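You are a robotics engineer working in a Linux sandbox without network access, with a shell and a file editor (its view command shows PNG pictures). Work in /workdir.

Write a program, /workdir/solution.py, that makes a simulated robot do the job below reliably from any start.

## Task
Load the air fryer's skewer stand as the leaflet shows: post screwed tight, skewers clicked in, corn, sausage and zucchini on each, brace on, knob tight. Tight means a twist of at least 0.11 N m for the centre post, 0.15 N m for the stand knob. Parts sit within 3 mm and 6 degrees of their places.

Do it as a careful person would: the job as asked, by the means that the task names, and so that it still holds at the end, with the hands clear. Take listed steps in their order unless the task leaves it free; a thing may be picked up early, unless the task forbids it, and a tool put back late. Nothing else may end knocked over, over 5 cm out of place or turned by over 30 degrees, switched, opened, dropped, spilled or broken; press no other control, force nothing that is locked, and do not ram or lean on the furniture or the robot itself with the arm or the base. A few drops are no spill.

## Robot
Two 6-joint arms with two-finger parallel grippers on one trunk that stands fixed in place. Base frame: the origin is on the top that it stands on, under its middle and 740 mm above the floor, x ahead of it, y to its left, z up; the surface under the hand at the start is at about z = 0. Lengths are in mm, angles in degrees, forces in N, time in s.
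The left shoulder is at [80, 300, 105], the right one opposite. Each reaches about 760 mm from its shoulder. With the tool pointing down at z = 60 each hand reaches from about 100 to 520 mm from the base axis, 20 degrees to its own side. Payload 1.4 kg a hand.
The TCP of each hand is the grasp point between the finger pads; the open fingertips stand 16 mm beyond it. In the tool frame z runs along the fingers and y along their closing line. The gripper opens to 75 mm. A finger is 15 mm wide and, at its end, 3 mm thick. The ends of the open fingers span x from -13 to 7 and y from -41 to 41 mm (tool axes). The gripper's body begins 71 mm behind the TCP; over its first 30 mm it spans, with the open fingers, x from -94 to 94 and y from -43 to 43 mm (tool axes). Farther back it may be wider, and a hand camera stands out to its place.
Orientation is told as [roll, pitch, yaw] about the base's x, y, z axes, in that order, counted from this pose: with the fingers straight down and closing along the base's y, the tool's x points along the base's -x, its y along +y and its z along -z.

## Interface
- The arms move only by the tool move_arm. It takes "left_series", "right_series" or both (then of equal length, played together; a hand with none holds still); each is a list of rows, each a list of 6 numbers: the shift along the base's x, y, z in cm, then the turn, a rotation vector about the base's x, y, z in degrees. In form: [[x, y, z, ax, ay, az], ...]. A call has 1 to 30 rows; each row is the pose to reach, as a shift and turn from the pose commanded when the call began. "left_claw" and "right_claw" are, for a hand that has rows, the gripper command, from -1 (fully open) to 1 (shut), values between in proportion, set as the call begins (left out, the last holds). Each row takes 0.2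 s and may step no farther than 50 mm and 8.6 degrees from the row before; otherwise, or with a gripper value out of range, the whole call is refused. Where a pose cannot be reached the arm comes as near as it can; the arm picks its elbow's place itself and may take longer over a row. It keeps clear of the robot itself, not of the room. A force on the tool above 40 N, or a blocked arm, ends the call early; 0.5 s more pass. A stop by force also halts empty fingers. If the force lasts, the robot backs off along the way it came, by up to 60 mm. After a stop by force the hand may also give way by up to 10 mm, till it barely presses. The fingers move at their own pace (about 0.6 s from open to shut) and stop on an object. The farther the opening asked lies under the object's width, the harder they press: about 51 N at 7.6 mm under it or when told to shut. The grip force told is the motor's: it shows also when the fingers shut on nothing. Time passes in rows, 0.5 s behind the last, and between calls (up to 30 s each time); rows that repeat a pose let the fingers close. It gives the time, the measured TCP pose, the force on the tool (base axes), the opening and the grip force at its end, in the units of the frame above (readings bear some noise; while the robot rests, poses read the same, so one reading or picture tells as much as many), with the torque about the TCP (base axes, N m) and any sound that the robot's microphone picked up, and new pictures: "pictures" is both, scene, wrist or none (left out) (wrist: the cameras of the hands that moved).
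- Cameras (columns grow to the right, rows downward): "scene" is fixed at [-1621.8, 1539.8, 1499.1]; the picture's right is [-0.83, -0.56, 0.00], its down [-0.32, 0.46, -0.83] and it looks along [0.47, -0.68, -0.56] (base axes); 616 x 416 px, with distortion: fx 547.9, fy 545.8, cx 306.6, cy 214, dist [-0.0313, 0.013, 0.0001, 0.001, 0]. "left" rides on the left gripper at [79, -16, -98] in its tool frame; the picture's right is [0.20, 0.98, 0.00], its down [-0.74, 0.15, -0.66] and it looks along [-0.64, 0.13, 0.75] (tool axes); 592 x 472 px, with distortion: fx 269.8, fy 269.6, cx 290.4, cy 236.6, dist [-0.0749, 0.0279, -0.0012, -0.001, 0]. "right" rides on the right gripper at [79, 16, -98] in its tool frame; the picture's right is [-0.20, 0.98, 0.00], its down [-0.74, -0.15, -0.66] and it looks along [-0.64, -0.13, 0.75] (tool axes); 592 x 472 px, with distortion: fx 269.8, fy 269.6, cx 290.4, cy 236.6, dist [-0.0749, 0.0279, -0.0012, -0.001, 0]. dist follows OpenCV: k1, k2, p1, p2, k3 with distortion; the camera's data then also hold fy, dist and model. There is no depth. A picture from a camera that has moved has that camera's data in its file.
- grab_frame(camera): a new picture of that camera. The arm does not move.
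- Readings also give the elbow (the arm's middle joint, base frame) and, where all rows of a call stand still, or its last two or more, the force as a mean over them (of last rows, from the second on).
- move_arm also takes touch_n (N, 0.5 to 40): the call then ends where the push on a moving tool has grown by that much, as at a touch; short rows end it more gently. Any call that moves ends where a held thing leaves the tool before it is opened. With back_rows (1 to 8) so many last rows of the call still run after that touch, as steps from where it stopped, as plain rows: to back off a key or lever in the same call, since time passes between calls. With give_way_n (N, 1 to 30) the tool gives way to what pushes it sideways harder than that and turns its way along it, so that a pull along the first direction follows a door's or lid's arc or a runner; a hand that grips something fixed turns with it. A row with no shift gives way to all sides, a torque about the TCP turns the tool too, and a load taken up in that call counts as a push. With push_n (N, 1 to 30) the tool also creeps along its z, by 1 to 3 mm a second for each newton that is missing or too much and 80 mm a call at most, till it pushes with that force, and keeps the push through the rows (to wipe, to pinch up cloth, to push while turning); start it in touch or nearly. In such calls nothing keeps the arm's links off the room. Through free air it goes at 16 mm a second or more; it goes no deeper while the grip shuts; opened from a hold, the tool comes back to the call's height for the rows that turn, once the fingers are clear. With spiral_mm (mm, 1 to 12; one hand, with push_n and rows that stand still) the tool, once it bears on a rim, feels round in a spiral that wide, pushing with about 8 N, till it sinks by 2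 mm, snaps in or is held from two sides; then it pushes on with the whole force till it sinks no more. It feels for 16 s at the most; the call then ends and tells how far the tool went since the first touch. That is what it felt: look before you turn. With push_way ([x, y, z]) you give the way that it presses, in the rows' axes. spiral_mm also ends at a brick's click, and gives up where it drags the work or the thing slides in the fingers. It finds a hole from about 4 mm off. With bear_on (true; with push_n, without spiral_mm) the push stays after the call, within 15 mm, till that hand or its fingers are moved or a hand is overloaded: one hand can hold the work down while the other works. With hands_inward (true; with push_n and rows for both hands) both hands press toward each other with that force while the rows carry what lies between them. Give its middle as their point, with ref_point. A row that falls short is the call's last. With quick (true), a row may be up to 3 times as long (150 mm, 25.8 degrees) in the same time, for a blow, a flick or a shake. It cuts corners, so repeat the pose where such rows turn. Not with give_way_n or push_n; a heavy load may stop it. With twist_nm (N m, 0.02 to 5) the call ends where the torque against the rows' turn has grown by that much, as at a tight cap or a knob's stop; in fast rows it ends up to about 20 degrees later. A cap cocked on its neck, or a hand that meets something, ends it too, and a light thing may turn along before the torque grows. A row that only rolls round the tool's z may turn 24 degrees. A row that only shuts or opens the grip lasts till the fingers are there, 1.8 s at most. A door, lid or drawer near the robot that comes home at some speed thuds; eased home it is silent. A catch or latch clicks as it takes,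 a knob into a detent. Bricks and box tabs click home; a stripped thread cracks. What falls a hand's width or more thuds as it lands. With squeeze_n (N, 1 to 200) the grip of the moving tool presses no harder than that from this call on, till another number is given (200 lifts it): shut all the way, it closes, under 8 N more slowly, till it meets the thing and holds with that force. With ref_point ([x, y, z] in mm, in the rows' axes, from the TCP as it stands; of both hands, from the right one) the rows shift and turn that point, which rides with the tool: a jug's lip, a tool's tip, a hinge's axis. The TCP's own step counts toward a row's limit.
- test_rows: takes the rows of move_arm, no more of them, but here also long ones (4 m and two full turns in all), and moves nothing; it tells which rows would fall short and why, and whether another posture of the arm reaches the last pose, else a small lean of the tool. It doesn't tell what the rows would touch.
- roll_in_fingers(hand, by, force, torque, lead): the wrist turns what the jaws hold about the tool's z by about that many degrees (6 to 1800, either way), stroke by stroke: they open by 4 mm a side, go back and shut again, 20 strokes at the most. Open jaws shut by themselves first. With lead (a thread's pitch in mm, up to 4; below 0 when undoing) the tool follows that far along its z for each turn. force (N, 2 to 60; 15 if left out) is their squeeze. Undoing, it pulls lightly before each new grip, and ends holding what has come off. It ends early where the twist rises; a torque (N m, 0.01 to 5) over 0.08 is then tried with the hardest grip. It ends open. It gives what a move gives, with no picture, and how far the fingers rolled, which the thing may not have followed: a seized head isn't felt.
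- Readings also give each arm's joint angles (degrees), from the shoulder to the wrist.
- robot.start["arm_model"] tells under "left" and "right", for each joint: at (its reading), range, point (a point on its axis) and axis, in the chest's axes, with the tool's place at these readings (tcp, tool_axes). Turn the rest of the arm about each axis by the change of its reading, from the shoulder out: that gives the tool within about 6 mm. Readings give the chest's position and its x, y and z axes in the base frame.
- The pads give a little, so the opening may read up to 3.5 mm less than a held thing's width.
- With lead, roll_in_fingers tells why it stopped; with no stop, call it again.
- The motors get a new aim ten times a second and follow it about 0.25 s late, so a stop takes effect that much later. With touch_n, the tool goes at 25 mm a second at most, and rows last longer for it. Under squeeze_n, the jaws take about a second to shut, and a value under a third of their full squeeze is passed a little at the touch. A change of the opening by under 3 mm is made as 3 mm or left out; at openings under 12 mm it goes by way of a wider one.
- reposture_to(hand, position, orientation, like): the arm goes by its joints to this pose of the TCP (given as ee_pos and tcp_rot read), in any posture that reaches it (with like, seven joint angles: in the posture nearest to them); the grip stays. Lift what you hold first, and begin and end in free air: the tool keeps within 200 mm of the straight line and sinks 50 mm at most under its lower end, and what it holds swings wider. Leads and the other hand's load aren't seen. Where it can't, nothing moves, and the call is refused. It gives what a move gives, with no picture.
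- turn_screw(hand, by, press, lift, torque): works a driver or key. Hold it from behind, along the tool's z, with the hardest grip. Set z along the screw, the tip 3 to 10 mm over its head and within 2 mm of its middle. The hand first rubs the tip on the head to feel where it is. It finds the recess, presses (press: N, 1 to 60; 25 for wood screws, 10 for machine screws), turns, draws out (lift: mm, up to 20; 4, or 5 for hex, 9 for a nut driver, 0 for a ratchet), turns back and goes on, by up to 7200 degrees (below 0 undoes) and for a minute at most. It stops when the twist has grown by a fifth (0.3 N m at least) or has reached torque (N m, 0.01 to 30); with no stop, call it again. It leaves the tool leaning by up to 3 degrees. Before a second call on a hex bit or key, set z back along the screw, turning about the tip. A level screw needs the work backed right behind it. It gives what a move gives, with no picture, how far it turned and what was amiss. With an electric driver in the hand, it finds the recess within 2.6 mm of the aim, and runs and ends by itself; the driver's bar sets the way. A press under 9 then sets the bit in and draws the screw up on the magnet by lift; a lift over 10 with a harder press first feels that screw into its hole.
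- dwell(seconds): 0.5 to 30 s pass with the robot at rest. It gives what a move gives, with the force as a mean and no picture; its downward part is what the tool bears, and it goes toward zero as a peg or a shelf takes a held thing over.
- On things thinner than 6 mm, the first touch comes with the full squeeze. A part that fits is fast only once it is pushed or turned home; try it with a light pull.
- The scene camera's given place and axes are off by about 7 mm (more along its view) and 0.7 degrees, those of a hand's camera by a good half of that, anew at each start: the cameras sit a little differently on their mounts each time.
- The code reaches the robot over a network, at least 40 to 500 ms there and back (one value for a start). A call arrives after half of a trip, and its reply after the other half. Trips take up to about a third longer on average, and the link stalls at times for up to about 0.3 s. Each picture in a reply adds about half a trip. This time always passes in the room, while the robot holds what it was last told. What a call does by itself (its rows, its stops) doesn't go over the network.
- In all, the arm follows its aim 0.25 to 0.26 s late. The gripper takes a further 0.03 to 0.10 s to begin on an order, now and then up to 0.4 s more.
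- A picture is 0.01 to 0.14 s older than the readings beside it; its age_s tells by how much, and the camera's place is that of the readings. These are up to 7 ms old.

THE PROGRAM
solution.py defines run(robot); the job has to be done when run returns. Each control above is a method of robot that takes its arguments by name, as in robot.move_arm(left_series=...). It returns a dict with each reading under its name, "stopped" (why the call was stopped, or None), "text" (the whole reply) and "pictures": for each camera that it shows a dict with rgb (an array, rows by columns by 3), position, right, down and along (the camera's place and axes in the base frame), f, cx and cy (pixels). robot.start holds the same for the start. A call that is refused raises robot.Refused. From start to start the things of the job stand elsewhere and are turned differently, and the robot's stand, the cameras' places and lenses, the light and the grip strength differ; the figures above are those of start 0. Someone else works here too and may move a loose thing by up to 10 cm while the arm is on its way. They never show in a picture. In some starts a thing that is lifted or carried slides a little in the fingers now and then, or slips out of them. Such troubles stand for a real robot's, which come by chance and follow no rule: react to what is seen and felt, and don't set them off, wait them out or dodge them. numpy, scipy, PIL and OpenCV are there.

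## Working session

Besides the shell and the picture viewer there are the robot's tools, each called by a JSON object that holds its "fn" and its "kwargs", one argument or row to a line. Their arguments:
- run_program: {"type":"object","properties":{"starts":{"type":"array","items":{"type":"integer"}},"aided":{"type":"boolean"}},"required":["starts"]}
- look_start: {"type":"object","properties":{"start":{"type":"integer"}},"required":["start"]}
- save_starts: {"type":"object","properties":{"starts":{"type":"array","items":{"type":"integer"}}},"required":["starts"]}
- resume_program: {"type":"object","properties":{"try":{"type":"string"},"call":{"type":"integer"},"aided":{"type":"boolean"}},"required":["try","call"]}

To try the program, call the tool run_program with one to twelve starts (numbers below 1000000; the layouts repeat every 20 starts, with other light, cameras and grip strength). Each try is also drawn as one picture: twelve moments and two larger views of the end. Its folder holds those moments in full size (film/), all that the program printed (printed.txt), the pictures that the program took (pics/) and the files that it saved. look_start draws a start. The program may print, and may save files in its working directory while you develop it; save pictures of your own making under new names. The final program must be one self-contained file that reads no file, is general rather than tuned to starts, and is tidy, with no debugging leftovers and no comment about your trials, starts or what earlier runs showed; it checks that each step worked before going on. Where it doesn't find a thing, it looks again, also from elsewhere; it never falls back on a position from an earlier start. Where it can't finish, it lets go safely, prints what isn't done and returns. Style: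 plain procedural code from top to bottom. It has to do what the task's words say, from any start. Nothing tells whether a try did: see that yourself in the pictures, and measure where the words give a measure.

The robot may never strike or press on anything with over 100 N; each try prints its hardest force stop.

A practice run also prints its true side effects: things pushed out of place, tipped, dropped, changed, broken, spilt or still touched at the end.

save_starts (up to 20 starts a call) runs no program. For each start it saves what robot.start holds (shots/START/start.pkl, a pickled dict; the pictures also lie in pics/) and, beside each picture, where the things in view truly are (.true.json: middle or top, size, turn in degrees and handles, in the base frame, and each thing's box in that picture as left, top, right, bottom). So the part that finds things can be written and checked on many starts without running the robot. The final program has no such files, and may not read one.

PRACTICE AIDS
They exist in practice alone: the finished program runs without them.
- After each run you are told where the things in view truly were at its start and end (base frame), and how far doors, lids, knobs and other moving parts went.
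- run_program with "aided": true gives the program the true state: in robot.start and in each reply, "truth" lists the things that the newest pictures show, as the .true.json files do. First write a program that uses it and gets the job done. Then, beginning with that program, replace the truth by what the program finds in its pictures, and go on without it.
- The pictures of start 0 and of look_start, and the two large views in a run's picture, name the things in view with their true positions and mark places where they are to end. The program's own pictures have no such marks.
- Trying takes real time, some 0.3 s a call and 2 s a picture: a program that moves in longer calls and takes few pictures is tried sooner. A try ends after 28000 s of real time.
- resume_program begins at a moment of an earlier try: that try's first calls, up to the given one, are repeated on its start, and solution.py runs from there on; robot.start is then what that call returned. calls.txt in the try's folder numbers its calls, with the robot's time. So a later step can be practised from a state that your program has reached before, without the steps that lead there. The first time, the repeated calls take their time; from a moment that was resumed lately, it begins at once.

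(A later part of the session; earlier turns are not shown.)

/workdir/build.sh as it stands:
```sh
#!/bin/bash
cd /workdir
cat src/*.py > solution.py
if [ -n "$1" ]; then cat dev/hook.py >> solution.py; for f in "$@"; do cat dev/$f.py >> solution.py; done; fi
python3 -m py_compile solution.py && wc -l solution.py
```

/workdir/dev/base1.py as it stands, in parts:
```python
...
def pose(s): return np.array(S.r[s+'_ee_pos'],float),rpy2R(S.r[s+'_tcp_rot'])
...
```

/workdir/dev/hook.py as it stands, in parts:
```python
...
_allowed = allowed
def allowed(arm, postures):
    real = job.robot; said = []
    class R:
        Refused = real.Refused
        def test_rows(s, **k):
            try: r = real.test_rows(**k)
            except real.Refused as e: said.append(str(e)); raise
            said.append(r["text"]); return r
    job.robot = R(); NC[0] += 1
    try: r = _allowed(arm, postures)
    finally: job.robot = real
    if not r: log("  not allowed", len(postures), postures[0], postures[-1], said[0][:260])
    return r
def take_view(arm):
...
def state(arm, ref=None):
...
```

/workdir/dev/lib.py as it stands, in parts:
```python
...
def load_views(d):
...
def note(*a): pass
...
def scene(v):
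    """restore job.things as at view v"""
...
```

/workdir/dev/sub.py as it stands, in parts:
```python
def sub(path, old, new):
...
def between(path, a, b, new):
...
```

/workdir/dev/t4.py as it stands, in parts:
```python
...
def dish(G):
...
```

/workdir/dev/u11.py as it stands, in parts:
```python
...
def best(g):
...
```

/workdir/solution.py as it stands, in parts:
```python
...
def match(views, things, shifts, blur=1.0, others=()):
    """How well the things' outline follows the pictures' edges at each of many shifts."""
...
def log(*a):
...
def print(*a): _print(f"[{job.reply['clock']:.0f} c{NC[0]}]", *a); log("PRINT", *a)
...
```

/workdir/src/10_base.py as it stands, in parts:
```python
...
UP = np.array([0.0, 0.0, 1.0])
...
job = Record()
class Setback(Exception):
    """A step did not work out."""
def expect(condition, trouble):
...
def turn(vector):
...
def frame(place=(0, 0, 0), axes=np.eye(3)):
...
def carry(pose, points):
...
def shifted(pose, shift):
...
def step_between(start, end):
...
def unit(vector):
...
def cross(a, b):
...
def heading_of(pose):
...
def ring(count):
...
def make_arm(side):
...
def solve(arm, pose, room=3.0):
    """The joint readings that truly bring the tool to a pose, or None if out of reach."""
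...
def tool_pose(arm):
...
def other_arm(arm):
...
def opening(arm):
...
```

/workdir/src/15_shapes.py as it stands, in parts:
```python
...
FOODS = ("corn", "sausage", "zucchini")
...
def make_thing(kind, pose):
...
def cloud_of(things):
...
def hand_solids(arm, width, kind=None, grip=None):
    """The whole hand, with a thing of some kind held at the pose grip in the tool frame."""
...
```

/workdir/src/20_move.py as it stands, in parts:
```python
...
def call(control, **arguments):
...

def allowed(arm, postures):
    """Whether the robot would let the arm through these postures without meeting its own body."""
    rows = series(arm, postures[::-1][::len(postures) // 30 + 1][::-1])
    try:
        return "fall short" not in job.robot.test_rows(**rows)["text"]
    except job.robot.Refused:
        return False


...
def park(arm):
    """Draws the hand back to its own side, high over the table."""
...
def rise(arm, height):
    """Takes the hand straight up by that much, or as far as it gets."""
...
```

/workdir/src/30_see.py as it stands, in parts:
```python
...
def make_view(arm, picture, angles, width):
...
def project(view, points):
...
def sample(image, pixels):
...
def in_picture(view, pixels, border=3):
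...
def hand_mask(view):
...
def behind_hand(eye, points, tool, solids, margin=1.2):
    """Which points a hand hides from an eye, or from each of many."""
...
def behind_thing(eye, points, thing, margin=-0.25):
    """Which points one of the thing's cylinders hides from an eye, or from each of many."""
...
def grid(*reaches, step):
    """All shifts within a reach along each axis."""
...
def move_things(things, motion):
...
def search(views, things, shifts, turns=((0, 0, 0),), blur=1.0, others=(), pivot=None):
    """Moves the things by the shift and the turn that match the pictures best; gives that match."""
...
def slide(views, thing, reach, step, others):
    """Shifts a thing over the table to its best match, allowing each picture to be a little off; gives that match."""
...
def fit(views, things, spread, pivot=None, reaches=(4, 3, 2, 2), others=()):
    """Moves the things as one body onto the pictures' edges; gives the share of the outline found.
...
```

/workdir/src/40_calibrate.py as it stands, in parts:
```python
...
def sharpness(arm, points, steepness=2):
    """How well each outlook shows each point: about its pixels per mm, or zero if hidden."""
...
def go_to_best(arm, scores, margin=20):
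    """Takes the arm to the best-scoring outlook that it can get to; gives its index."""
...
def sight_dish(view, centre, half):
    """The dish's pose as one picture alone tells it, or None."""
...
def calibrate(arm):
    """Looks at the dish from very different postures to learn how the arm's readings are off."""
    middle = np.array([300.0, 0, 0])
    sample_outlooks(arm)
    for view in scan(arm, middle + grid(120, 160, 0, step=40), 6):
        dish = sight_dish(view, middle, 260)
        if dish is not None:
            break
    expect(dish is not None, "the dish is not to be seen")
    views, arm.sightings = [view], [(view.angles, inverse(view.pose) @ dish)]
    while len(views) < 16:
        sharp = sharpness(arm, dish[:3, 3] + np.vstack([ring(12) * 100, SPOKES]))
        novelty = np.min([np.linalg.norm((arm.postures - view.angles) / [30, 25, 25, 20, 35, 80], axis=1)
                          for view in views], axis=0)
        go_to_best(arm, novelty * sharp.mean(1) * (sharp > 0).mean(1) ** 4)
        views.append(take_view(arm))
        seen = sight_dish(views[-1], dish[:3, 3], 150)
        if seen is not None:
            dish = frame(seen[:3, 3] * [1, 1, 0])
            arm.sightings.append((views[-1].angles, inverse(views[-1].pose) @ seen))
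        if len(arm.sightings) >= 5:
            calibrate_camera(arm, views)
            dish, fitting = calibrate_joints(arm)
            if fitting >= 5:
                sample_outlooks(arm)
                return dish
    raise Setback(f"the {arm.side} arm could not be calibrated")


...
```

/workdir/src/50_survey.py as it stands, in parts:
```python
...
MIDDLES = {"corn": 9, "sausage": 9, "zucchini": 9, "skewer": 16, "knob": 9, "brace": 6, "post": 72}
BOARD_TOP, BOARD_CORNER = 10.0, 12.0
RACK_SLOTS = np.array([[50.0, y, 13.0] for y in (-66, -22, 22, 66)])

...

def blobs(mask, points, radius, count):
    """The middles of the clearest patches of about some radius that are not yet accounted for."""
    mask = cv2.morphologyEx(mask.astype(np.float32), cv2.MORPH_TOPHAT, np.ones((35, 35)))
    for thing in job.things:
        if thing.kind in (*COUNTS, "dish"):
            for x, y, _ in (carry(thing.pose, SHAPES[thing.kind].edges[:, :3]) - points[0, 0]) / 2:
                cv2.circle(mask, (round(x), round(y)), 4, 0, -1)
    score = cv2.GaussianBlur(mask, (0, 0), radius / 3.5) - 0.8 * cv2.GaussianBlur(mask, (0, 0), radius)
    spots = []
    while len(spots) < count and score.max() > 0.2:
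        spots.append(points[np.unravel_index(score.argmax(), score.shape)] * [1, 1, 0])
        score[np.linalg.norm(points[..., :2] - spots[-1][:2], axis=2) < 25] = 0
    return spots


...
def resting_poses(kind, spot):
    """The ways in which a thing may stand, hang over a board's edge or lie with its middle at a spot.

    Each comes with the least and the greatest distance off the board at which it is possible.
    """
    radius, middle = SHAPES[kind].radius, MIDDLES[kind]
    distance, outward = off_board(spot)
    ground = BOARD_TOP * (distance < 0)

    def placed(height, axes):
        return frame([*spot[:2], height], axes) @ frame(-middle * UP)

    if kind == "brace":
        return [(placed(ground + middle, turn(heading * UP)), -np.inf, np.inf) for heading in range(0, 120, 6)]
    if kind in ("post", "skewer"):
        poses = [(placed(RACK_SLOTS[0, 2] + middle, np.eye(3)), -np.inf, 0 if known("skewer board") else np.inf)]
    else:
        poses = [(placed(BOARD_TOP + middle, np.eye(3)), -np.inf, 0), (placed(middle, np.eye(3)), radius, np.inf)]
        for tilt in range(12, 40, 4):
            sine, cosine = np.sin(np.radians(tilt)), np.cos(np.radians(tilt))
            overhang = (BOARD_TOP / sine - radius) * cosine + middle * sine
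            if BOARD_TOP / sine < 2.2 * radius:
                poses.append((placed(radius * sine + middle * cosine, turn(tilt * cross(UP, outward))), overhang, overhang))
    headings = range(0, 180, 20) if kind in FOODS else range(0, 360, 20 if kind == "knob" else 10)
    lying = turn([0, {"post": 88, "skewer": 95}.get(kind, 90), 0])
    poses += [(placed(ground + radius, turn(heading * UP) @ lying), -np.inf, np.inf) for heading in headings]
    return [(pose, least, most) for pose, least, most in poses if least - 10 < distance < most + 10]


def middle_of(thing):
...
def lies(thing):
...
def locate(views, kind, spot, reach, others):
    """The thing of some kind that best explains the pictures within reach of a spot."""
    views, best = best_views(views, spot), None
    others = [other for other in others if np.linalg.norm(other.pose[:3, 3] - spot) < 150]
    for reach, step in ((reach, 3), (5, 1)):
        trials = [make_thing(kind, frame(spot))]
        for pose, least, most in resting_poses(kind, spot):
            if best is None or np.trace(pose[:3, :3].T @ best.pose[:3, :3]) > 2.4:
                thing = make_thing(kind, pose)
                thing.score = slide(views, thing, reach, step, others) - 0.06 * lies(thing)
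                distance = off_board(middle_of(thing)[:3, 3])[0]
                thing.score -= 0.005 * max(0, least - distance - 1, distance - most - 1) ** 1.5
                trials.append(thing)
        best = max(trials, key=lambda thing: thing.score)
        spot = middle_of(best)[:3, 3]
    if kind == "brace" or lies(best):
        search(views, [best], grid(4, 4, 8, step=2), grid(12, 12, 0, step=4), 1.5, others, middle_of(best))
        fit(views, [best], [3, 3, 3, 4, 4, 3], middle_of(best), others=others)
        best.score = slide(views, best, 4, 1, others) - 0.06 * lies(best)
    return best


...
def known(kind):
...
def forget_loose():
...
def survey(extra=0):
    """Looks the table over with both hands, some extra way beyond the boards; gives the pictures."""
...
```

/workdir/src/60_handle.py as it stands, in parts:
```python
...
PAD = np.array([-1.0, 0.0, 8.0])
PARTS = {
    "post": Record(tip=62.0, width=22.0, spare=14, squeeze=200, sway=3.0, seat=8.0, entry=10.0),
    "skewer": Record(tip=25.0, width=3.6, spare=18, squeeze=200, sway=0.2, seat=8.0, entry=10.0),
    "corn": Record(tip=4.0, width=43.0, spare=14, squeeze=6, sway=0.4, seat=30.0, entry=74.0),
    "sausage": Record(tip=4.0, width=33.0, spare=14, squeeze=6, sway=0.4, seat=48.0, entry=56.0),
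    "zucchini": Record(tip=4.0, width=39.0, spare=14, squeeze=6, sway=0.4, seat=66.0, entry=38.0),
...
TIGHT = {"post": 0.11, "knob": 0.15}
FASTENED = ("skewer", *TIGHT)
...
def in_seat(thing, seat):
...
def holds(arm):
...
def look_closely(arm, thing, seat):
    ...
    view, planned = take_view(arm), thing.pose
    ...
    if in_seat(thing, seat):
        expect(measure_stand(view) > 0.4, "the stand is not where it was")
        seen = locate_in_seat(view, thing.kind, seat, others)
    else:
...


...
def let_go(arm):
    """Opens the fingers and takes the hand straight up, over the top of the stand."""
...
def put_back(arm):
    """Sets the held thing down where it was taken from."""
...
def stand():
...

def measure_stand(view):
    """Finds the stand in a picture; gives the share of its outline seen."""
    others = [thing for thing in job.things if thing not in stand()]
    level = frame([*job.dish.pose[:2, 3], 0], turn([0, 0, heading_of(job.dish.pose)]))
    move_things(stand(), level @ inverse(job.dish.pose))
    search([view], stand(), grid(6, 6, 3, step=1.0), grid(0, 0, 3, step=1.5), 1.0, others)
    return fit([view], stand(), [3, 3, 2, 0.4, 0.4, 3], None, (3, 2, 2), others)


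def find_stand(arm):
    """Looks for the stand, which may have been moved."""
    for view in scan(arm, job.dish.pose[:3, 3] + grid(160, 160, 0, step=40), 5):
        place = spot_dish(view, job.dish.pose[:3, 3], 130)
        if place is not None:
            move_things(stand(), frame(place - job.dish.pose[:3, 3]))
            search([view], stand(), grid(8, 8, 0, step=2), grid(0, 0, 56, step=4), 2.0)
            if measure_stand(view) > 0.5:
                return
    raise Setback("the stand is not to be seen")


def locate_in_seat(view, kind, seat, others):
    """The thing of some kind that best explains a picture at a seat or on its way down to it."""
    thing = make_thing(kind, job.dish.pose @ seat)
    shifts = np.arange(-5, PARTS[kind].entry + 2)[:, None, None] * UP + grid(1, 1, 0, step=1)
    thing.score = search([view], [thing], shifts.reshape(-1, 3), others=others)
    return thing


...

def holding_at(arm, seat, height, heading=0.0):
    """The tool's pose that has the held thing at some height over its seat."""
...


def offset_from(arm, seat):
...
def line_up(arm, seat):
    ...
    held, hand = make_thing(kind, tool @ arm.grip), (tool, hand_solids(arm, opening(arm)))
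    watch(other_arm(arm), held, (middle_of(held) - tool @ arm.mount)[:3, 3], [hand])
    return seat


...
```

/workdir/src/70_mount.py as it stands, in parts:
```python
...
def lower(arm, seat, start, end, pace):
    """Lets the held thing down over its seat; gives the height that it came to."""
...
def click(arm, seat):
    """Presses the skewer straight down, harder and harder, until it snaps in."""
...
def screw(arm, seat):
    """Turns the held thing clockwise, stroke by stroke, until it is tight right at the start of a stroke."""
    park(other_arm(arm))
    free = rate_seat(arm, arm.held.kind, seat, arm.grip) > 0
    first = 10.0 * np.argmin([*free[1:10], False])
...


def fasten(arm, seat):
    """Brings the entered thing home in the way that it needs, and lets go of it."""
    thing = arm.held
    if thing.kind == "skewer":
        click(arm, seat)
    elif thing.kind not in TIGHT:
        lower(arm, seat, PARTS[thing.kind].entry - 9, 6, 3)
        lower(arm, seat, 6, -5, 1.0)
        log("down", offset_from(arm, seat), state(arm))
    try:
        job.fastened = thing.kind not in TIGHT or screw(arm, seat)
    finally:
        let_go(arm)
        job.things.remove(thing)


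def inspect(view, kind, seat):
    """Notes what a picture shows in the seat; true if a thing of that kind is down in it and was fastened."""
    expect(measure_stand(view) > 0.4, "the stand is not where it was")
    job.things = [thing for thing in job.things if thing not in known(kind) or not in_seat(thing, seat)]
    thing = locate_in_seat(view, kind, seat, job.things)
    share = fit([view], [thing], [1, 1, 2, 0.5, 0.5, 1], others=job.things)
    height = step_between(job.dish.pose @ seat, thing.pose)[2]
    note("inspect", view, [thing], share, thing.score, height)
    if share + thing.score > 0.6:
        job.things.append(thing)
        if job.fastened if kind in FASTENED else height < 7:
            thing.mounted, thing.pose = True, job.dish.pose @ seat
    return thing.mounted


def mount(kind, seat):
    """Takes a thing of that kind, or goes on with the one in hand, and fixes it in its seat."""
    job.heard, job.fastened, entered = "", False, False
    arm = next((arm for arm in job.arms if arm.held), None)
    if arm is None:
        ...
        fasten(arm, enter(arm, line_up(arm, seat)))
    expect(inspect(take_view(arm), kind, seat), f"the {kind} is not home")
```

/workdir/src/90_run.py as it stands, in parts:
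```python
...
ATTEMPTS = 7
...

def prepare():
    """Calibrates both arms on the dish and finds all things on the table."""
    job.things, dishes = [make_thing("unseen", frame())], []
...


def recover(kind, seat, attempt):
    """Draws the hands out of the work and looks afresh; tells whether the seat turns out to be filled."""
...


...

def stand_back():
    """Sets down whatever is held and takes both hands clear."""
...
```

```bash
cd /workdir && python3 - <<'E'
import re,glob,numpy as np
np.set_printoptions(precision=1,suppress=True,linewidth=200)
for d in sorted(glob.glob('runs/02[45]_start*')):
    out=[];first=True;g=[]
    for l in open(d+'/log.txt'):
        if 'gripped' in l: first=True; g.append(float(l.split()[-1]))
        m=re.match(r'\[(\d+) c(\d+)\] slid (\w+) \[(.*)\]',l)
        if m:
            v=np.array(m[4].split(),float)
            if first: out.append(f"{m[3][0]}{v[2]:.1f}")
            first=False
    print(d[5:],' '.join(out),'| g',np.array(g[4:13]))
E
diff <(sed -n '/^def take_hold/,/^def let_go/p' runs/024_start100/solution.py) <(sed -n '/^def take_hold/,/^def let_go/p' solution.py); ls runs/024_start100 | grep -v -E "jpg|pkl"
```

```text
024_start100  | g [5.8 6.5 7.2 4.7 6.7 6.9 5.8 9.3 5.2]
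024_start101  | g [5.3 7.4 7.6 2.9 8.5 9.4 6.1 5.8 8.2]
024_start102  | g []
024_start103  | g [7.3 6.7 7.3 8.5 5.9 8.9 7.5 9.5 7.1]
024_start105  | g [7.3 6.  6.5 6.5 7.4 6.6 9.4 5.  4.7]
024_start108  | g [3.6 6.3 9.4 6.3 4.6 6.7 6.7 7.4 4.9]
024_start110  | g [5.1 7.1 8.1 4.1 3.8 7.  6.1 6.3 3.9]
024_start112  | g [10.   6.9  6.5  5.1  6.7  4.6  7.4  5.5  4. ]
025_start113 p-0.9 s0.3 s0.6 s0.3 c1.1 c2.7 c1.0 s0.7 s4.0 s2.6 z2.8 z2.8 z2.4 b-1.9 k0.4 | g [6.2 4.5 6.8 7.6 7.6 6.8 7.9 5.8 7.7]
025_start114 p-0.0 s-0.3 s0.4 s0.4 c1.6 c2.2 c1.8 s0.4 s2.5 s4.5 z0.8 z2.3 z4.1 b-0.7 k0.8 | g [4.7 6.6 9.9 6.3 8.7 3.6 5.8 8.9 7.7]
025_start115 p0.8 s2.8 s4.2 s2.3 c1.7 c2.6 c1.5 s2.0 s0.3 s1.1 z3.3 z3.0 z1.1 b-1.9 k0.9 | g [5.9 6.  8.1 9.  9.5 6.2 6.3 7.  8.7]
025_start116 p1.6 s1.8 s2.5 s2.0 c1.6 c2.3 c1.1 s0.6 s1.2 s2.7 z1.2 z1.9 z3.4 b-1.9 k1.0 | g [6.2 5.7 6.7 6.8 3.8 5.  4.8 7.1 5. ]
025_start117 p1.2 s1.5 s2.1 s0.7 c1.4 c1.4 c1.1 s-1.1 s0.8 s2.9 z0.5 z3.2 z1.6 b-2.0 k0.2 | g [ 8.2 10.1  6.7  7.5  5.3  5.   8.7  6.4  7.6]
025_start118  | g []
025_start119 p1.0 s1.4 s0.9 s0.8 c1.4 c2.1 c2.5 s0.2 s3.1 s1.3 z3.3 z3.0 z2.1 b2.0 | g [5.3 6.3 9.5 4.9 5.4 8.9 5.  8.2 6.9]
025_start122 p1.2 s2.1 s1.4 s2.4 c1.6 c3.1 c1.9 s2.1 s2.2 s0.9 z4.3 z2.5 z2.9 b-0.7 k2.4 | g [5.5 5.8 8.6 6.3 5.  4.9 9.2 6.8 4.9]
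calls.txt
film
film.png
log.txt
pics
printed.txt
solution.py
```

```bash
cd /workdir && cat > dev/c2.py <<'E'
import sys; sys.path.insert(0,'dev')
exec(open('dev/lib.py').read())
for d in sys.argv[1:]:
    run=os.path.basename(d); D=load_views(d); job.robot=Record(start=D['start']);job.reply=D['start']
    job.arms=job.left,job.right=make_arm('left'),make_arm('right')
    R=[r for r in D['views'] if any(t[0]=='corn' for t in r['things']) and r['call']<126 and r['width']>70][:10]
    out=[]
    for r in R:
        a=getattr(job,r['side']); a.offset,a.base,a.mount=r['offset'],r['base'],r['mount']
        v=make_view(a,r['pic'],r['angles'],r['width']); dish=[p for k,p,m,h in r['things'] if k=='dish'][0]
        s=sight_dish(v,dish[:3,3],120)
        out.append('-' if s is None else f"{np.linalg.norm((s-dish)[:2,3]):.0f}")
    print(run,' '.join(out),flush=True)
E
python3 dev/c2.py runs/024_start* runs/025_start*
```

```text
024_start100 1 1 1 2 0 1 1 2 1
024_start101 1 2 1 2 1 2 3 4 3 3
024_start102 1 1 1 3 1 1 1 2 2 1
024_start103 1 2 1 2 1 2 1 2 1 2
024_start105 4 2 2 0 1 2 1 2 2 3
024_start108 1 2 1 3 2 4 2 2 2
024_start110 2 1 1 2 1 1 0 1 2 1
024_start112 2 1 0 2 2 3 1 2 1 1
025_start113 2 1 1 2 1 2 0 1
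025_start114 1 2 2 2 1 1 1 1 1 1
025_start115 2 1 1 1 1 1 2 2 3 2
025_start116 1 3 2 4 2 0 1 2 1 1
025_start117 2 0 1 0 2 2 0 2 1
025_start118 71 70 70 68 69 71 70 70 71 70
025_start119 1 3 2 3 1 1 2 2 0 1
025_start122 1 1 1 3 1 1 0 1 2 1
```

```bash
cd /workdir && cp -r src src_025 && cat > /tmp/e1.py <<'E'
exec(open('dev/sub.py').read())
# --- colour
sub('src/50_survey.py','''BOARD_TOP, BOARD_CORNER = 10.0, 12.0
''','''TONES = {"corn": (0.24, 0.92), "sausage": (0.64, 0.24), "zucchini": (-0.04, 0.5), "wood": (0.23, 0.34),
         "grey": (0.03, 0.03), "blue": (-0.4, -0.4)}
BOARD_TOP, BOARD_CORNER = 10.0, 12.0
''')
sub('src/50_survey.py','''def blobs(mask,''','''def right_colour(views, thing):
    """Whether a piece of food shows its own colour; other things always do."""
    if thing.kind not in FOODS:
        return True
    points = 0.85 * cloud_of([thing]) + 0.15 * middle_of(thing)[:3, 3]
    colours = [np.zeros((1, 3))]
    for view in views:
        pixels = project(view, points)[None]
        colours.append(sample(view.colour, pixels)[in_picture(view, pixels) & (sample(hand_mask(view), pixels) < 0.5)])
    tone = np.median(-np.diff(np.log(np.vstack(colours) + 6), axis=1), axis=0)
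    return min(TONES, key=lambda name: np.linalg.norm(tone - TONES[name])) == thing.kind


def blobs(mask,''')
sub('src/50_survey.py','''        best.score = slide(views, best, 4, 1, others) - 0.06 * lies(best)
    return best''','''        best.score = slide(views, best, 4, 1, others) - 0.06 * lies(best)
    best.score *= right_colour(views, best)
    return best''')
# --- moved dish
sub('src/40_calibrate.py','''                if seen is not None:
                    arm.sightings.append((view.angles, inverse(view.pose) @ seen))
                break''','''                if seen is not None:
                    expect(np.linalg.norm(seen[:2, 3] - middle[:2]) < 12, "the dish has been moved")
                    arm.sightings.append((view.angles, inverse(view.pose) @ seen))
                break''')
# --- other arm in the way
sub('src/20_move.py','''def allowed(arm, postures):
    """Whether the robot would let the arm through these postures without meeting its own body."""''','''def allowed(arm, postures, trouble="fall short"):
    """Whether the robot would let the arm through these postures without that trouble."""''')
sub('src/20_move.py','return "fall short" not in','return trouble not in')
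between('src/60_handle.py','def measure_stand(view):','def find_stand(arm):','''def measure_stand(view):
    """Finds the stand in a picture, near where it was; gives the share of its outline seen."""
    others = [thing for thing in job.things if thing not in stand()]
    level = frame([*job.dish.pose[:2, 3], 0], turn([0, 0, heading_of(job.dish.pose)]))
    for step in (1.0, 2.5):
        move_things(stand(), level @ inverse(job.dish.pose))
        search([view], stand(), grid(6 * step, 6 * step, 3, step=step), grid(0, 0, 3 * step, step=1.5), step, others)
        share = fit([view], stand(), [3, 3, 2, 0.4, 0.4, 3], None, (3, 2, 2), others)
        if share > 0.45:
            break
    return share


def place_by_stand(view):
    """Moves a picture's camera so that it shows the stand where that is noted; gives the picture."""
    before = job.dish.pose
    share = measure_stand(view)
    note("side stand", view, stand(), share)
    motion = before @ inverse(job.dish.pose)
    move_things(stand(), motion)
    view.pose, view.tool = motion @ view.pose, motion @ view.tool
    expect(share > 0.4, f"the {view.arm.side} hand does not see the stand")
    return view


''')
between('src/60_handle.py','def locate_in_seat(','def holding_at(','''def locate_in_seat(views, kind, seat, others):
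    """The thing of some kind that best explains the pictures at a seat or on its way down to it."""
    thing = make_thing(kind, job.dish.pose @ seat)
    shifts = np.arange(-5, PARTS[kind].entry + 2)[:, None, None] * UP + grid(1, 1, 0, step=1)
    spins = grid(0, 0, 58 * (kind == "brace"), step=2)
    thing.score = search(views, [thing], shifts.reshape(-1, 3), spins, others=others) * right_colour(views, thing)
    return thing


def watch(watcher, thing, sight, hands=(), postures=()):
    """Sets a hand where it sees a thing at the stand across some line of sight.

    It has to see past the hands (each a pose and solids) and leave the other arm room for the postures.
    """
    points = cloud_of([thing])
    points = np.vstack([carry(job.dish.pose, ring(12) * 90 + 16 * UP), points[::len(points) // 24]])
    eyes, middle = watcher.cameras[:, :3, 3], points[12:].mean(0)
    sharp = sharpness(watcher, points, 0)
    for tool, solids in hands:
        sharp *= ~behind_hand(eyes, points, tool, solids)
    for other in stand():
        sharp *= ~behind_thing(eyes, points, other)
    across = np.linalg.norm(np.cross(unit(middle - eyes), unit(sight)), axis=1)
    steep = np.clip(2 * unit(eyes - job.dish.pose[:3, 3])[:, 2], 0, 1)
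    scores = sharp[:, 12:].mean(1) * (sharp[:, :12] > 0).mean(1) * across * steep ** 2
    for _ in range(8):
        index = go_to_best(watcher, scores * job.random.uniform(0.8, 1, len(eyes)), 35)
        if not postures or allowed(other_arm(watcher), postures, "other arm"):
            break
        scores[np.linalg.norm(eyes - eyes[index], axis=1) < 50] = 0


def locate_in_hand(views, thing, sway):
    """The held thing as it best explains the pictures: about where it was, unless it has clearly slid."""
    across = views[0].tool[:3, 1]
    along = unit(cross(across, thing.pose[:3, 2]))
    axes = np.array([along, across, cross(along, across)])
    pivot, others = frame(carry(views[0].tool, PAD), axes.T), [other for other in job.things if other is not thing]
    still, slid = make_thing(thing.kind, thing.pose), make_thing(thing.kind, thing.pose)
    turns = grid(0, 16, 16 * (thing.kind == "brace"), step=4)
    search(views, [slid], grid(12, 2, 16, step=2) @ axes, turns, 1.5, others, pivot)
    for trial, sway in ((still, sway), (slid, 3.0)):
        search(views, [trial], grid(5, 2, 7, step=1.0) @ axes, grid(0, 2 * sway, 0, step=2), 1.0, others, pivot)
        trial.share = fit(views, [trial], [2, 1, 2, sway / 3, sway, 3], pivot, (3, 2, 2), others)
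        trial.score = match(views, [trial], np.zeros((1, 3)), others=others)[0]
    log("hold", thing.kind, round(still.score, 2), round(slid.score, 2), step_between(still.pose, slid.pose))
    return slid if slid.score > still.score + 0.06 else still


def measure_hold(arm):
    """Finds the stand, and how the held thing sits between the fingers, in pictures from both hands."""
    thing, view = arm.held, take_view(arm)
    expect(holds(arm), f"the {thing.kind} slipped out of the fingers")
    thing.pose = view.tool @ arm.grip
    share = measure_stand(view)
    note("own stand", view, stand(), share)
    expect(share > 0.4, "the stand is not where it was")
    side_view = take_view(other_arm(arm))
    side_view.beyond = [(view.tool, hand_solids(arm, opening(arm)))]
    seen = locate_in_hand([view, place_by_stand(side_view)], thing, arm.sway)
    thing.pose = seen.pose
    note("held", [view, side_view], [thing], seen.share, seen.score)
    expect(seen.share > 0.3, f"the {thing.kind} is not seen in the fingers")
    log("slid", thing.kind, step_between(arm.grip, inverse(view.tool) @ thing.pose))
    arm.grip = inverse(view.tool) @ thing.pose


''')
sub('src/60_handle.py','seen = locate_in_seat(view, thing.kind','seen = locate_in_seat([view], thing.kind')
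sub('src/60_handle.py','''    watch(other_arm(arm), held, (middle_of(held) - tool @ arm.mount)[:3, 3], [hand])
''','''    lowest = [solve(arm, shifted(tool, aside - 25 * UP), 0.5) for aside in ring(6) * 20]
    watch(other_arm(arm), held, (middle_of(held) - tool @ arm.mount)[:3, 3], [hand],
          [angles for angles in lowest if angles is not None])
''')
sub('dev/hook.py','def allowed(arm, postures):','def allowed(arm, postures, *a):')
sub('dev/hook.py','_allowed(arm, postures)','_allowed(arm, postures, *a)')
E
cat dev/sub.py; python3 /tmp/e1.py && cat > dev/h1.py <<'E'
import sys; sys.path.insert(0,'dev')
exec(open('dev/lib.py').read())
LOG=[]
def log(*a): LOG.append(a)
for d in sys.argv[1:]:
    D=load_views(d); job.robot=Record(start=D['start']);job.reply=D['start']
    job.arms=job.left,job.right=make_arm('left'),make_arm('right')
    def mk(r):
        a=getattr(job,r['side']); a.offset,a.base,a.mount=r['offset'],r['base'],r['mount']
        v=make_view(a,r['pic'],r['angles'],r['width']); v.rec=r; return v
    R=D['views']; gains={}; t0=time.time(); n=0
    for a,b in zip(R,R[1:]):
        if b['call']==a['call']+1 and any(t[3] for t in a['things']) and a['side']!=b['side']:
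            v,s=mk(a),mk(b); scene(s); kind=[t[0] for t in a['things'] if t[3]][0]
            th=min([t for t in job.things if t.kind==kind and not t.mounted],key=lambda t:np.linalg.norm(t.pose[:2,3]-v.tool[:2,3]))
            s.beyond=[(v.tool,hand_solids(v.arm,a['width']))]
            try: place_by_stand(s)
            except Setback as e: print(e); continue
            seen=locate_in_hand([v,s],th,PARTS[kind].sway); n+=1
            _,k,x,y,st=LOG[-1]; gains.setdefault(kind,[]).append((x,y-x))
            if y-x>0.035 or x<0.3: print('  ',d[-3:],b['call'],k,x,y,st,round(seen.share,2),flush=True)
    print(d,n,round((time.time()-t0)/max(n,1),1),{k:f"{min(x for x,g in v):.2f}/{max(g for x,g in v):.2f}" for k,v in gains.items()},flush=True)
E
nproc; (python3 dev/h1.py runs/025_start11{3,4,5} > /tmp/a.txt &  python3 dev/h1.py runs/025_start11{9,6} runs/025_start122 > /tmp/b.txt; wait); cat /tmp/a.txt /tmp/b.txt
```

```text
def sub(path, old, new):
    path=path if path.startswith('/') else '/workdir/'+path
    s=open(path).read(); assert s.count(old)==1,(path,old,s.count(old))
    open(path,'w').write(s.replace(old,new))
def between(path, a, b, new):
    path=path if path.startswith('/') else '/workdir/'+path
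    s=open(path).read(); i=s.index(a); j=s.index(b,i+1) if b else len(s)
    open(path,'w').write(s[:i]+new+s[j:])
2
   113 413 corn 0.13 0.13 [-5.28 -2.59 11.03 -0.1  14.4   1.39] 0.25
runs/025_start113 31 1.0 {'post': '0.35/0.00', 'skewer': '0.30/0.02', 'corn': '0.13/0.01', 'sausage': '0.38/0.02', 'zucchini': '0.38/0.02', 'brace': '0.49/0.00', 'knob': '0.42/0.02'}
   114 274 skewer 0.28 0.28 [-0.58  4.12 -0.2  13.87  2.22 -0.56] 0.6
   114 284 skewer 0.2 0.3 [ 2.06 -5.76 -5.3  -1.3  -0.5  -0.51] 0.52
   114 289 skewer 0.27 0.25 [-0.06  0.82 -0.32  2.7   0.41  0.  ] 0.55
   114 294 skewer 0.24 0.24 [-0.46  2.87 -0.01  9.57  1.83  0.38] 0.57
   114 324 skewer 0.29 0.28 [-1.23 -1.59  0.51 -5.5   4.61  0.1 ] 0.61
   114 329 skewer 0.25 0.22 [ 2.38  5.38 -7.93 -1.56  1.04 -0.06] 0.46
   114 334 skewer 0.23 0.23 [-1.   -1.27  0.2  -4.81  3.83  0.08] 0.52
runs/025_start114 34 0.9 {'post': '0.34/0.00', 'skewer': '0.20/0.10', 'corn': '0.32/0.01', 'sausage': '0.37/0.01', 'zucchini': '0.36/0.01', 'brace': '0.48/0.00', 'knob': '0.36/0.00'}
   115 148 post 0.29 0.29 [ 0. -0.  0. -0. -0.  0.] 0.6
   115 252 skewer 0.24 0.18 [  0.04  -1.7  -13.61   4.66  -3.74  -0.23] 0.51
   115 290 skewer 0.22 0.25 [-2.13  3.79 -1.3   9.68  5.44 -0.21] 0.52
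   115 321 skewer 0.27 0.29 [-3.95 -2.36  0.04 -4.69  8.74 -0.2 ] 0.51
   115 637 corn 0.43 0.47 [ 0.17 -0.51 -0.17 -1.56 -1.38  0.27] 0.54
runs/025_start115 45 0.9 {'post': '0.29/0.00', 'skewer': '0.22/0.03', 'corn': '0.43/0.04', 'sausage': '0.40/0.01', 'zucchini': '0.43/0.01', 'brace': '0.46/0.00', 'knob': '0.47/0.01'}
   119 272 skewer 0.33 0.41 [ 0.28 -0.51  0.75 -4.1  -0.53  0.32] 0.71
   119 277 skewer 0.28 0.3 [  1.52 -10.32  -0.51 -15.12  -1.15   1.85] 0.64
   119 668 brace 0.19 0.47 [ 5.72 -3.53 -2.99 -3.32 -3.93 -8.72] 0.58
   119 673 brace 0.25 0.47 [ 6.56 -4.25 -3.1  -6.   -7.1  -8.81] 0.61
   119 677 brace 0.26 0.47 [ 6.35 -4.43 -3.49 -6.21 -6.05 -9.13] 0.6
   119 685 brace 0.27 0.45 [ 6.65 -4.66 -3.6  -6.64 -6.13 -9.43] 0.6
   119 695 brace 0.26 0.43 [ 6.21 -4.65 -3.09 -5.43 -4.31 -8.33] 0.61
   119 705 brace 0.3 0.38 [ 6.38 -3.49 -4.45 -1.23 -2.62 -7.7 ] 0.51
   119 710 brace 0.3 0.36 [ 5.74 -3.72 -3.85 -1.26 -2.63 -7.36] 0.5
   119 715 brace 0.33 0.4 [ 4.75 -4.36 -2.39 -3.33 -2.94 -8.69] 0.52
   119 725 brace 0.32 0.4 [ 5.34 -3.22 -3.76 -1.94 -2.27 -7.88] 0.55
runs/025_start119 36 1.4 {'post': '0.33/0.00', 'skewer': '0.28/0.08', 'corn': '0.40/0.03', 'sausage': '0.40/0.02', 'zucchini': '0.50/0.01', 'brace': '0.19/0.28'}
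   116 239 skewer 0.27 0.23 [ -2.07  -2.44  -0.99 -10.31   8.36   0.07] 0.53
   116 244 skewer 0.26 0.05 [  0.61  -1.42 -18.18   0.6   -0.69   0.04] 0.64
   116 281 skewer 0.2 0.24 [-0.38  1.3  -1.91  2.05  0.44  0.02] 0.49
   116 311 skewer 0.29 0.31 [-4.1  -2.74 -0.38 -5.72  9.73  0.05] 0.57
   116 316 skewer 0.27 0.29 [-3.18 -1.92  0.4  -6.26 10.35  0.34] 0.57
   116 520 sausage 0.35 0.39 [-0.01 -1.02 -0.53 -3.63  0.03  0.17] 0.59
runs/025_start116 30 1.0 {'post': '0.34/0.00', 'skewer': '0.20/0.04', 'corn': '0.40/0.02', 'sausage': '0.35/0.04', 'zucchini': '0.41/0.01', 'brace': '0.47/0.00', 'knob': '0.36/0.00'}
   122 273 skewer 0.19 0.21 [ 0.19 -0.69 -0.18 -3.2  -1.71 -0.01] 0.54
   122 283 skewer 0.33 0.39 [ 1.02 -1.67 -0.42 -6.27 -3.52 -0.24] 0.58
   122 315 skewer 0.23 0.22 [ 1.45 -2.19  0.57 -7.06 -4.01 -0.19] 0.63
   122 325 skewer 0.35 0.42 [  3.4   -5.26   1.14 -18.96 -11.36   0.23] 0.57
   122 360 skewer 0.26 0.27 [ 0.44  2.54  0.48  9.19 -1.44 -0.  ] 0.5
runs/025_start122 38 0.8 {'post': '0.35/0.01', 'skewer': '0.19/0.07', 'corn': '0.41/0.02', 'sausage': '0.39/0.01', 'zucchini': '0.44/0.01', 'brace': '0.50/0.00', 'knob': '0.38/0.01'}
```

```bash
cd /workdir && cat > /tmp/e2.py <<'E'
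exec(open('dev/sub.py').read())
sub('src/60_handle.py','''    turns = grid(0, 16, 16 * (thing.kind == "brace"), step=4)
    search(views, [slid], grid(12, 2, 16, step=2) @ axes, turns, 1.5, others, pivot)
    for trial, sway in ((still, sway), (slid, 3.0)):''','''    loose = sway if thing.kind == "skewer" else 3.0
    turns = grid(0, 5.5 * loose, 16 * (thing.kind == "brace"), step=4)
    search(views, [slid], grid(12, 2, 16, step=2) @ axes, turns, 1.5, others, pivot)
    for trial, sway in ((still, sway), (slid, loose)):''')
between('src/70_mount.py','def fasten(arm, seat):','def mount(kind','''def fasten(arm, seat):
    """Brings the entered thing home in the way that it needs, and lets go of it."""
    thing = arm.held
    park(other_arm(arm))
    if thing.kind == "skewer":
        click(arm, seat)
    elif thing.kind not in TIGHT:
        lower(arm, seat, PARTS[thing.kind].entry - 9, 6, 3)
        height = lower(arm, seat, 6, -5, 1.0)
        log("down", offset_from(arm, seat), state(arm))
        expect(height < 9, f"the {thing.kind} does not go all the way down")
    try:
        job.fastened = thing.kind not in TIGHT or screw(arm, seat)
    finally:
        let_go(arm)
        job.things.remove(thing)


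def inspect(views, kind, seat):
    """Notes what the pictures show in the seat; true if a thing of that kind is down in it and was fastened."""
    expect(measure_stand(views[0]) > 0.4, "the stand is not where it was")
    views[1:] = map(place_by_stand, views[1:])
    job.things = [thing for thing in job.things if thing not in known(kind) or not in_seat(thing, seat)]
    thing = locate_in_seat(views, kind, seat, job.things)
    share = fit(views, [thing], [1, 1, 2, 0.5, 0.5, 1], others=job.things)
    height = step_between(job.dish.pose @ seat, thing.pose)[2]
    note("inspect", views, [thing], share, thing.score, height)
    if share > 0.3 and thing.score > 0.2:
        job.things.append(thing)
        if job.fastened if kind in FASTENED else height < 7:
            thing.mounted, thing.pose = True, job.dish.pose @ seat
    return thing.mounted


''')
sub('src/70_mount.py','inspect(take_view(arm), kind, seat)','inspect([take_view(arm)], kind, seat)')
sub('src/70_mount.py','''    park(other_arm(arm))
    free = rate_seat''','''    free = rate_seat''')
E
python3 /tmp/e2.py; grep -h "down \[" runs/02[45]_start*/log.txt | sed -E 's/.*down \[ *([^]]*)\].*/\1/' | awk '{print $3}' | sort -n | awk '{a[NR]=$1} END {print NR, a[1], a[int(NR*.1)], a[int(NR/2)], a[int(NR*.9)], a[NR-3],a[NR-2],a[NR-1], a[NR]}'; python3 dev/stat.py runs/02[45]_start*
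```

```text
137 -1.01 -0.17 0.35 1.07 2.29 2.76 3.46 17.42
held brace share 36 med 0.54 0.35@119c668 0.44@119c677 0.45@119c673 0.45@119c695
held corn share 84 med 0.64 0.25@113c413 0.45@108c369 0.46@108c364 0.48@119c383
held knob share 28 med 0.63 0.51@114c714 0.52@101c668 0.53@101c677 0.54@101c663
held post share 33 med 0.62 0.55@108c141 0.55@115c143 0.57@110c138 0.57@116c147
held sausage share 86 med 0.67 0.47@110c609 0.51@100c439 0.53@108c427 0.54@108c498
held skewer share 115 med 0.61 0.44@122c273 0.45@114c284 0.46@114c329 0.47@102c565
held zucchini share 100 med 0.66 0.5@100c540 0.5@116c619 0.55@101c566 0.56@116c624
inspect brace score 19 med 0.39 0.12@119c1127 0.13@119c1043 0.13@119c819 0.13@119c887
inspect brace share 19 med 0.47 0.34@119c742 0.43@119c887 0.44@103c667 0.44@112c667
inspect corn score 47 med 0.51 0.04@115c543 0.05@115c464 0.07@110c387 0.08@117c388
inspect corn share 47 med 0.68 0.12@110c387 0.24@115c543 0.41@117c388 0.49@115c464
inspect knob score 12 med 0.43 0.4@100c778 0.4@103c792 0.41@115c1175 0.42@108c755
inspect knob share 12 med 0.67 0.54@101c781 0.55@103c792 0.58@108c755 0.6@115c1175
inspect post score 17 med 0.33 0.07@118c192 0.08@118c333 0.26@110c232 0.27@105c214
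inspect post share 17 med 0.65 0.19@118c192 0.22@118c333 0.58@110c232 0.62@100c223
inspect sausage score 43 med 0.4 0.16@105c473 0.26@114c523 0.27@108c505 0.31@114c558
inspect sausage share 43 med 0.61 0.23@105c473 0.44@110c622 0.47@114c523 0.47@119c541
inspect skewer score 54 med 0.41 -0.14@102c673 -0.12@102c606 -0.04@102c965 0.0@102c742
inspect skewer share 54 med 0.71 0.29@102c742 0.35@102c292 0.36@102c809 0.36@102c965
inspect zucchini score 41 med 0.46 0.34@114c627 0.35@100c585 0.35@112c603 0.35@114c660
inspect zucchini share 41 med 0.52 0.37@113c691 0.4@105c649 0.41@117c681 0.41@122c679
own stand share 488 med 0.7 0.05@118c293 0.07@118c152 0.07@118c310 0.08@118c169
plan brace  17 med 11.5 5.5@119c651 10.4@122c715 10.5@100c623 10.7@113c731
plan corn  47 med 13.5 8.1@105c327 9.6@105c356 10.3@119c406 10.5@117c369
plan knob  12 med 10.3 4.1@103c672 6.5@101c649 6.7@116c673 6.8@122c749
plan post  17 med 14.7 13.9@102c131 13.9@116c130 13.9@122c131 14.6@100c132
plan sausage  44 med 10.7 7.4@101c492 7.4@110c594 8.4@113c593 8.7@112c511
plan skewer  52 med 14.0 -2.5@102c1022 -2.3@102c948 0.8@102c586 1.0@102c867
plan zucchini  42 med 11.1 7.2@116c607 8.8@105c654 9.3@105c623 9.6@113c696
seen brace score 17 med 0.55 0.11@119c1033 0.11@119c1117 0.12@119c809 0.47@110c719
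seen brace share 17 med 0.57 0.3@119c1033 0.32@119c1117 0.32@119c809 0.51@122c716
seen corn score 47 med 0.53 0.1@115c453 0.21@110c375 0.41@103c392 0.42@114c424
seen corn share 47 med 0.68 0.2@115c453 0.32@115c380 0.32@115c527 0.45@110c375
seen knob score 12 med 0.56 0.37@101c650 0.38@103c673 0.46@115c1052 0.46@122c750
seen knob share 12 med 0.72 0.62@101c650 0.66@103c673 0.68@115c1052 0.69@114c701
seen post score 17 med 0.37 0.33@112c126 0.33@116c131 0.35@105c124 0.36@110c127
seen post share 17 med 0.61 0.44@118c264 0.46@118c123 0.53@100c133 0.56@119c130
seen sausage score 44 med 0.47 0.15@105c461 0.29@114c529 0.38@108c480 0.39@114c494
seen sausage share 44 med 0.54 0.29@105c461 0.41@100c454 0.43@103c518 0.43@110c538
seen skewer score 52 med 0.49 0.3@102c1023 0.3@102c868 0.31@102c587 0.36@102c940
seen skewer share 52 med 0.65 0.21@102c1023 0.23@102c868 0.42@102c940 0.44@102c587
seen zucchini score 42 med 0.57 0.42@114c564 0.44@112c609 0.52@100c591 0.52@112c572
seen zucchini share 42 med 0.55 0.4@115c986 0.47@105c587 0.47@108c542 0.47@116c543
side stand share 484 med 0.79 0.04@118c276 0.05@118c135 0.59@122c778 0.6@115c1070
```

```bash
cd /workdir && cat > /tmp/e3.py <<'E'
exec(open('dev/sub.py').read())
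sub('src/70_mount.py','''    height = step_between(job.dish.pose @ seat, thing.pose)[2]
    note("inspect", views, [thing], share, thing.score, height)''','''    height, heading = step_between(job.dish.pose @ seat, thing.pose)[[2, 5]]
    note("inspect", views, [thing], share, thing.score, height)''')
sub('src/70_mount.py','else height < 7:','else height < 7 and abs(heading) < 10:')
between('src/90_run.py','def recover(','def stand_back','''def draw_out():
    """Takes both hands straight up out of the work, with whatever they still hold."""
    call("dwell", seconds=2)
    for arm in job.arms:
        if arm.held and not holds(arm):
            let_go(arm)
        rise(arm, 140 - tool_pose(arm)[2, 3] + (35 if arm.held else 0))


def get_ready():
    """Prepares for the job, from the beginning again after each setback."""
    for _ in range(4):
        try:
            return prepare()
        except Setback as setback:
            print(f"getting ready: {setback}")
            draw_out()
    raise Setback("the arms could not be made ready")


def recover(kind, seat, attempt):
    """Draws the hands out of the work and looks afresh; tells whether the seat turns out to be filled."""
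    draw_out()
    for arm in job.arms:
        if arm.held and attempt % 3 == 0 and kind not in RACKED:
            put_back(arm)
        arm.sway = 3.0 if attempt > 1 else arm.sway
    for arm in job.arms:
        park(arm)
    free = job.right if job.left.held else job.left
    if other_arm(free).held:
        find_stand(free)
        return False
    forget_loose()
    job.things.append(make_thing("unseen", frame()))
    find_stand(free)
    awaited, views = make_thing(kind, job.dish.pose @ seat), []
    for _ in range(2):
        watch(free, awaited, (middle_of(awaited) - views[0].pose)[:3, 3] if views else UP)
        views.append(take_view(free))
    filled = inspect(views, kind, seat)
    survey(min(25 * (attempt - 1), 75))
    return filled


def carry_out(kind, seat):
    """Mounts one thing, looking afresh and trying again after each setback."""
    for attempt in range(ATTEMPTS):
        try:
            if not (attempt and recover(kind, seat, attempt)):
                mount(kind, seat)
            return
        except Setback as setback:
            print(f"{kind}: {setback}")
    raise Setback(f"the {kind} could not be mounted")


''')
sub('src/90_run.py','''        prepare()
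        while''','''        get_ready()
        while''')
sub('src/50_survey.py','''RACK_SLOTS = ''','''RACKED = ("post", "skewer")
RACK_SLOTS = ''')
sub('src/50_survey.py','if kind in ("post", "skewer"):','if kind in RACKED:')
E
python3 /tmp/e3.py; python3 dev/names.py; cat dev/f2.py; cat runs/025_start113/printed.txt
```

```text
unused ['jtorque', 'restore', 'truth_things']
N = dict(line=0, fast=0)
_line_up, _fasten = line_up, fasten
def line_up(arm, seat):
    N["line"] += 1
    expect(N["line"] > 2, "INJECTED line-up")
    return _line_up(arm, seat)
def fasten(arm, seat):
    N["fast"] += 1
    return N["fast"] > 1 and _fasten(arm, seat)
def _run(robot):
    try:
        wake(robot); prepare()
        carry_out("skewer", frame(SPOKES[0] + 8 * UP))
        tilted = [t for t in job.things if t.kind in FOODS and lean(t.pose) > 5][:2]
        for t, z in zip(tilted, (30, 48)):
            PARTS[t.kind].entry = 104 - z
            hidden = [o for o in known(t.kind) if o is not t]
            for o in hidden: o.kind = [k for k in FOODS if k != t.kind][0]
            carry_out(t.kind, frame(SPOKES[0] + z * UP))
            for o in hidden: o.kind = t.kind
    except Setback as e: print("END", e)
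    stand_back()
[993 c413] corn: the corn is not seen in the fingers
[2229 c912] The skewer stand is loaded.
```

```bash
cd /workdir && ./build.sh f1 && python3 dev/names.py && sed -n '/^def draw_out/,/^def stand_back/p' src/90_run.py | head -70; grep -n "RACKED" src/*.py; python3 dev/h1.py runs/025_start114 runs/025_start122 | tail -14
```

```text
1919 solution.py
unused ['jtorque', 'restore', 'truth_things']
def draw_out():
    """Takes both hands straight up out of the work, with whatever they still hold."""
    call("dwell", seconds=2)
    for arm in job.arms:
        if arm.held and not holds(arm):
            let_go(arm)
        rise(arm, 140 - tool_pose(arm)[2, 3] + (35 if arm.held else 0))


def get_ready():
    """Prepares for the job, from the beginning again after each setback."""
    for _ in range(4):
        try:
            return prepare()
        except Setback as setback:
            print(f"getting ready: {setback}")
            draw_out()
    raise Setback("the arms could not be made ready")


def recover(kind, seat, attempt):
    """Draws the hands out of the work and looks afresh; tells whether the seat turns out to be filled."""
    draw_out()
    for arm in job.arms:
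        if arm.held and attempt % 3 == 0 and kind not in RACKED:
            put_back(arm)
        arm.sway = 3.0 if attempt > 1 else arm.sway
    for arm in job.arms:
        park(arm)
    free = job.right if job.left.held else job.left
    if other_arm(free).held:
        find_stand(free)
        return False
    forget_loose()
    job.things.append(make_thing("unseen", frame()))
    find_stand(free)
    awaited, views = make_thing(kind, job.dish.pose @ seat), []
    for _ in range(2):
        watch(free, awaited, (middle_of(awaited) - views[0].pose)[:3, 3] if views else UP)
        views.append(take_view(free))
    filled = inspect(views, kind, seat)
    survey(min(25 * (attempt - 1), 75))
    return filled


def carry_out(kind, seat):
    """Mounts one thing, looking afresh and trying again after each setback."""
    for attempt in range(ATTEMPTS):
        try:
            if not (attempt and recover(kind, seat, attempt)):
                mount(kind, seat)
            return
        except Setback as setback:
            print(f"{kind}: {setback}")
    raise Setback(f"the {kind} could not be mounted")


def stand_back():
src/50_survey.py:11:RACKED = ("post", "skewer")
src/50_survey.py:111:    if kind in RACKED:
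src/90_run.py:61:        if arm.held and attempt % 3 == 0 and kind not in RACKED:
   114 274 skewer 0.28 0.28 [-0.  0.  0. -0. -0. -0.] 0.6
   114 284 skewer 0.2 0.29 [ 1.85 -5.3  -5.61  0.   -0.   -0.58] 0.58
   114 289 skewer 0.27 0.26 [ 0.01 -0.02 -0.04  0.    0.   -0.  ] 0.55
   114 294 skewer 0.24 0.24 [-0. -0. -0.  0. -0. -0.] 0.57
   114 324 skewer 0.29 0.29 [ 0. -0. -0.  0. -0. -0.] 0.61
   114 329 skewer 0.25 0.23 [ 2.79  5.91 -7.98 -0.01  0.   -0.16] 0.46
   114 334 skewer 0.23 0.19 [  4.04   8.41 -11.32  -0.01   0.01   0.08] 0.52
runs/025_start114 34 0.6 {'post': '0.34/0.00', 'skewer': '0.20/0.09', 'corn': '0.32/0.01', 'sausage': '0.37/0.01', 'zucchini': '0.36/0.01', 'brace': '0.48/0.00', 'knob': '0.36/0.00'}
   122 273 skewer 0.19 0.19 [-0. -0. -0.  0.  0.  0.] 0.54
   122 315 skewer 0.23 0.23 [-0.  0.  0.  0.  0. -0.] 0.63
   122 360 skewer 0.26 0.26 [ 0. -0. -0.  0. -0.  0.] 0.5
runs/025_start122 38 0.6 {'post': '0.35/0.01', 'skewer': '0.19/0.00', 'corn': '0.41/0.02', 'sausage': '0.39/0.01', 'zucchini': '0.44/0.01', 'brace': '0.50/0.00', 'knob': '0.38/0.01'}
```

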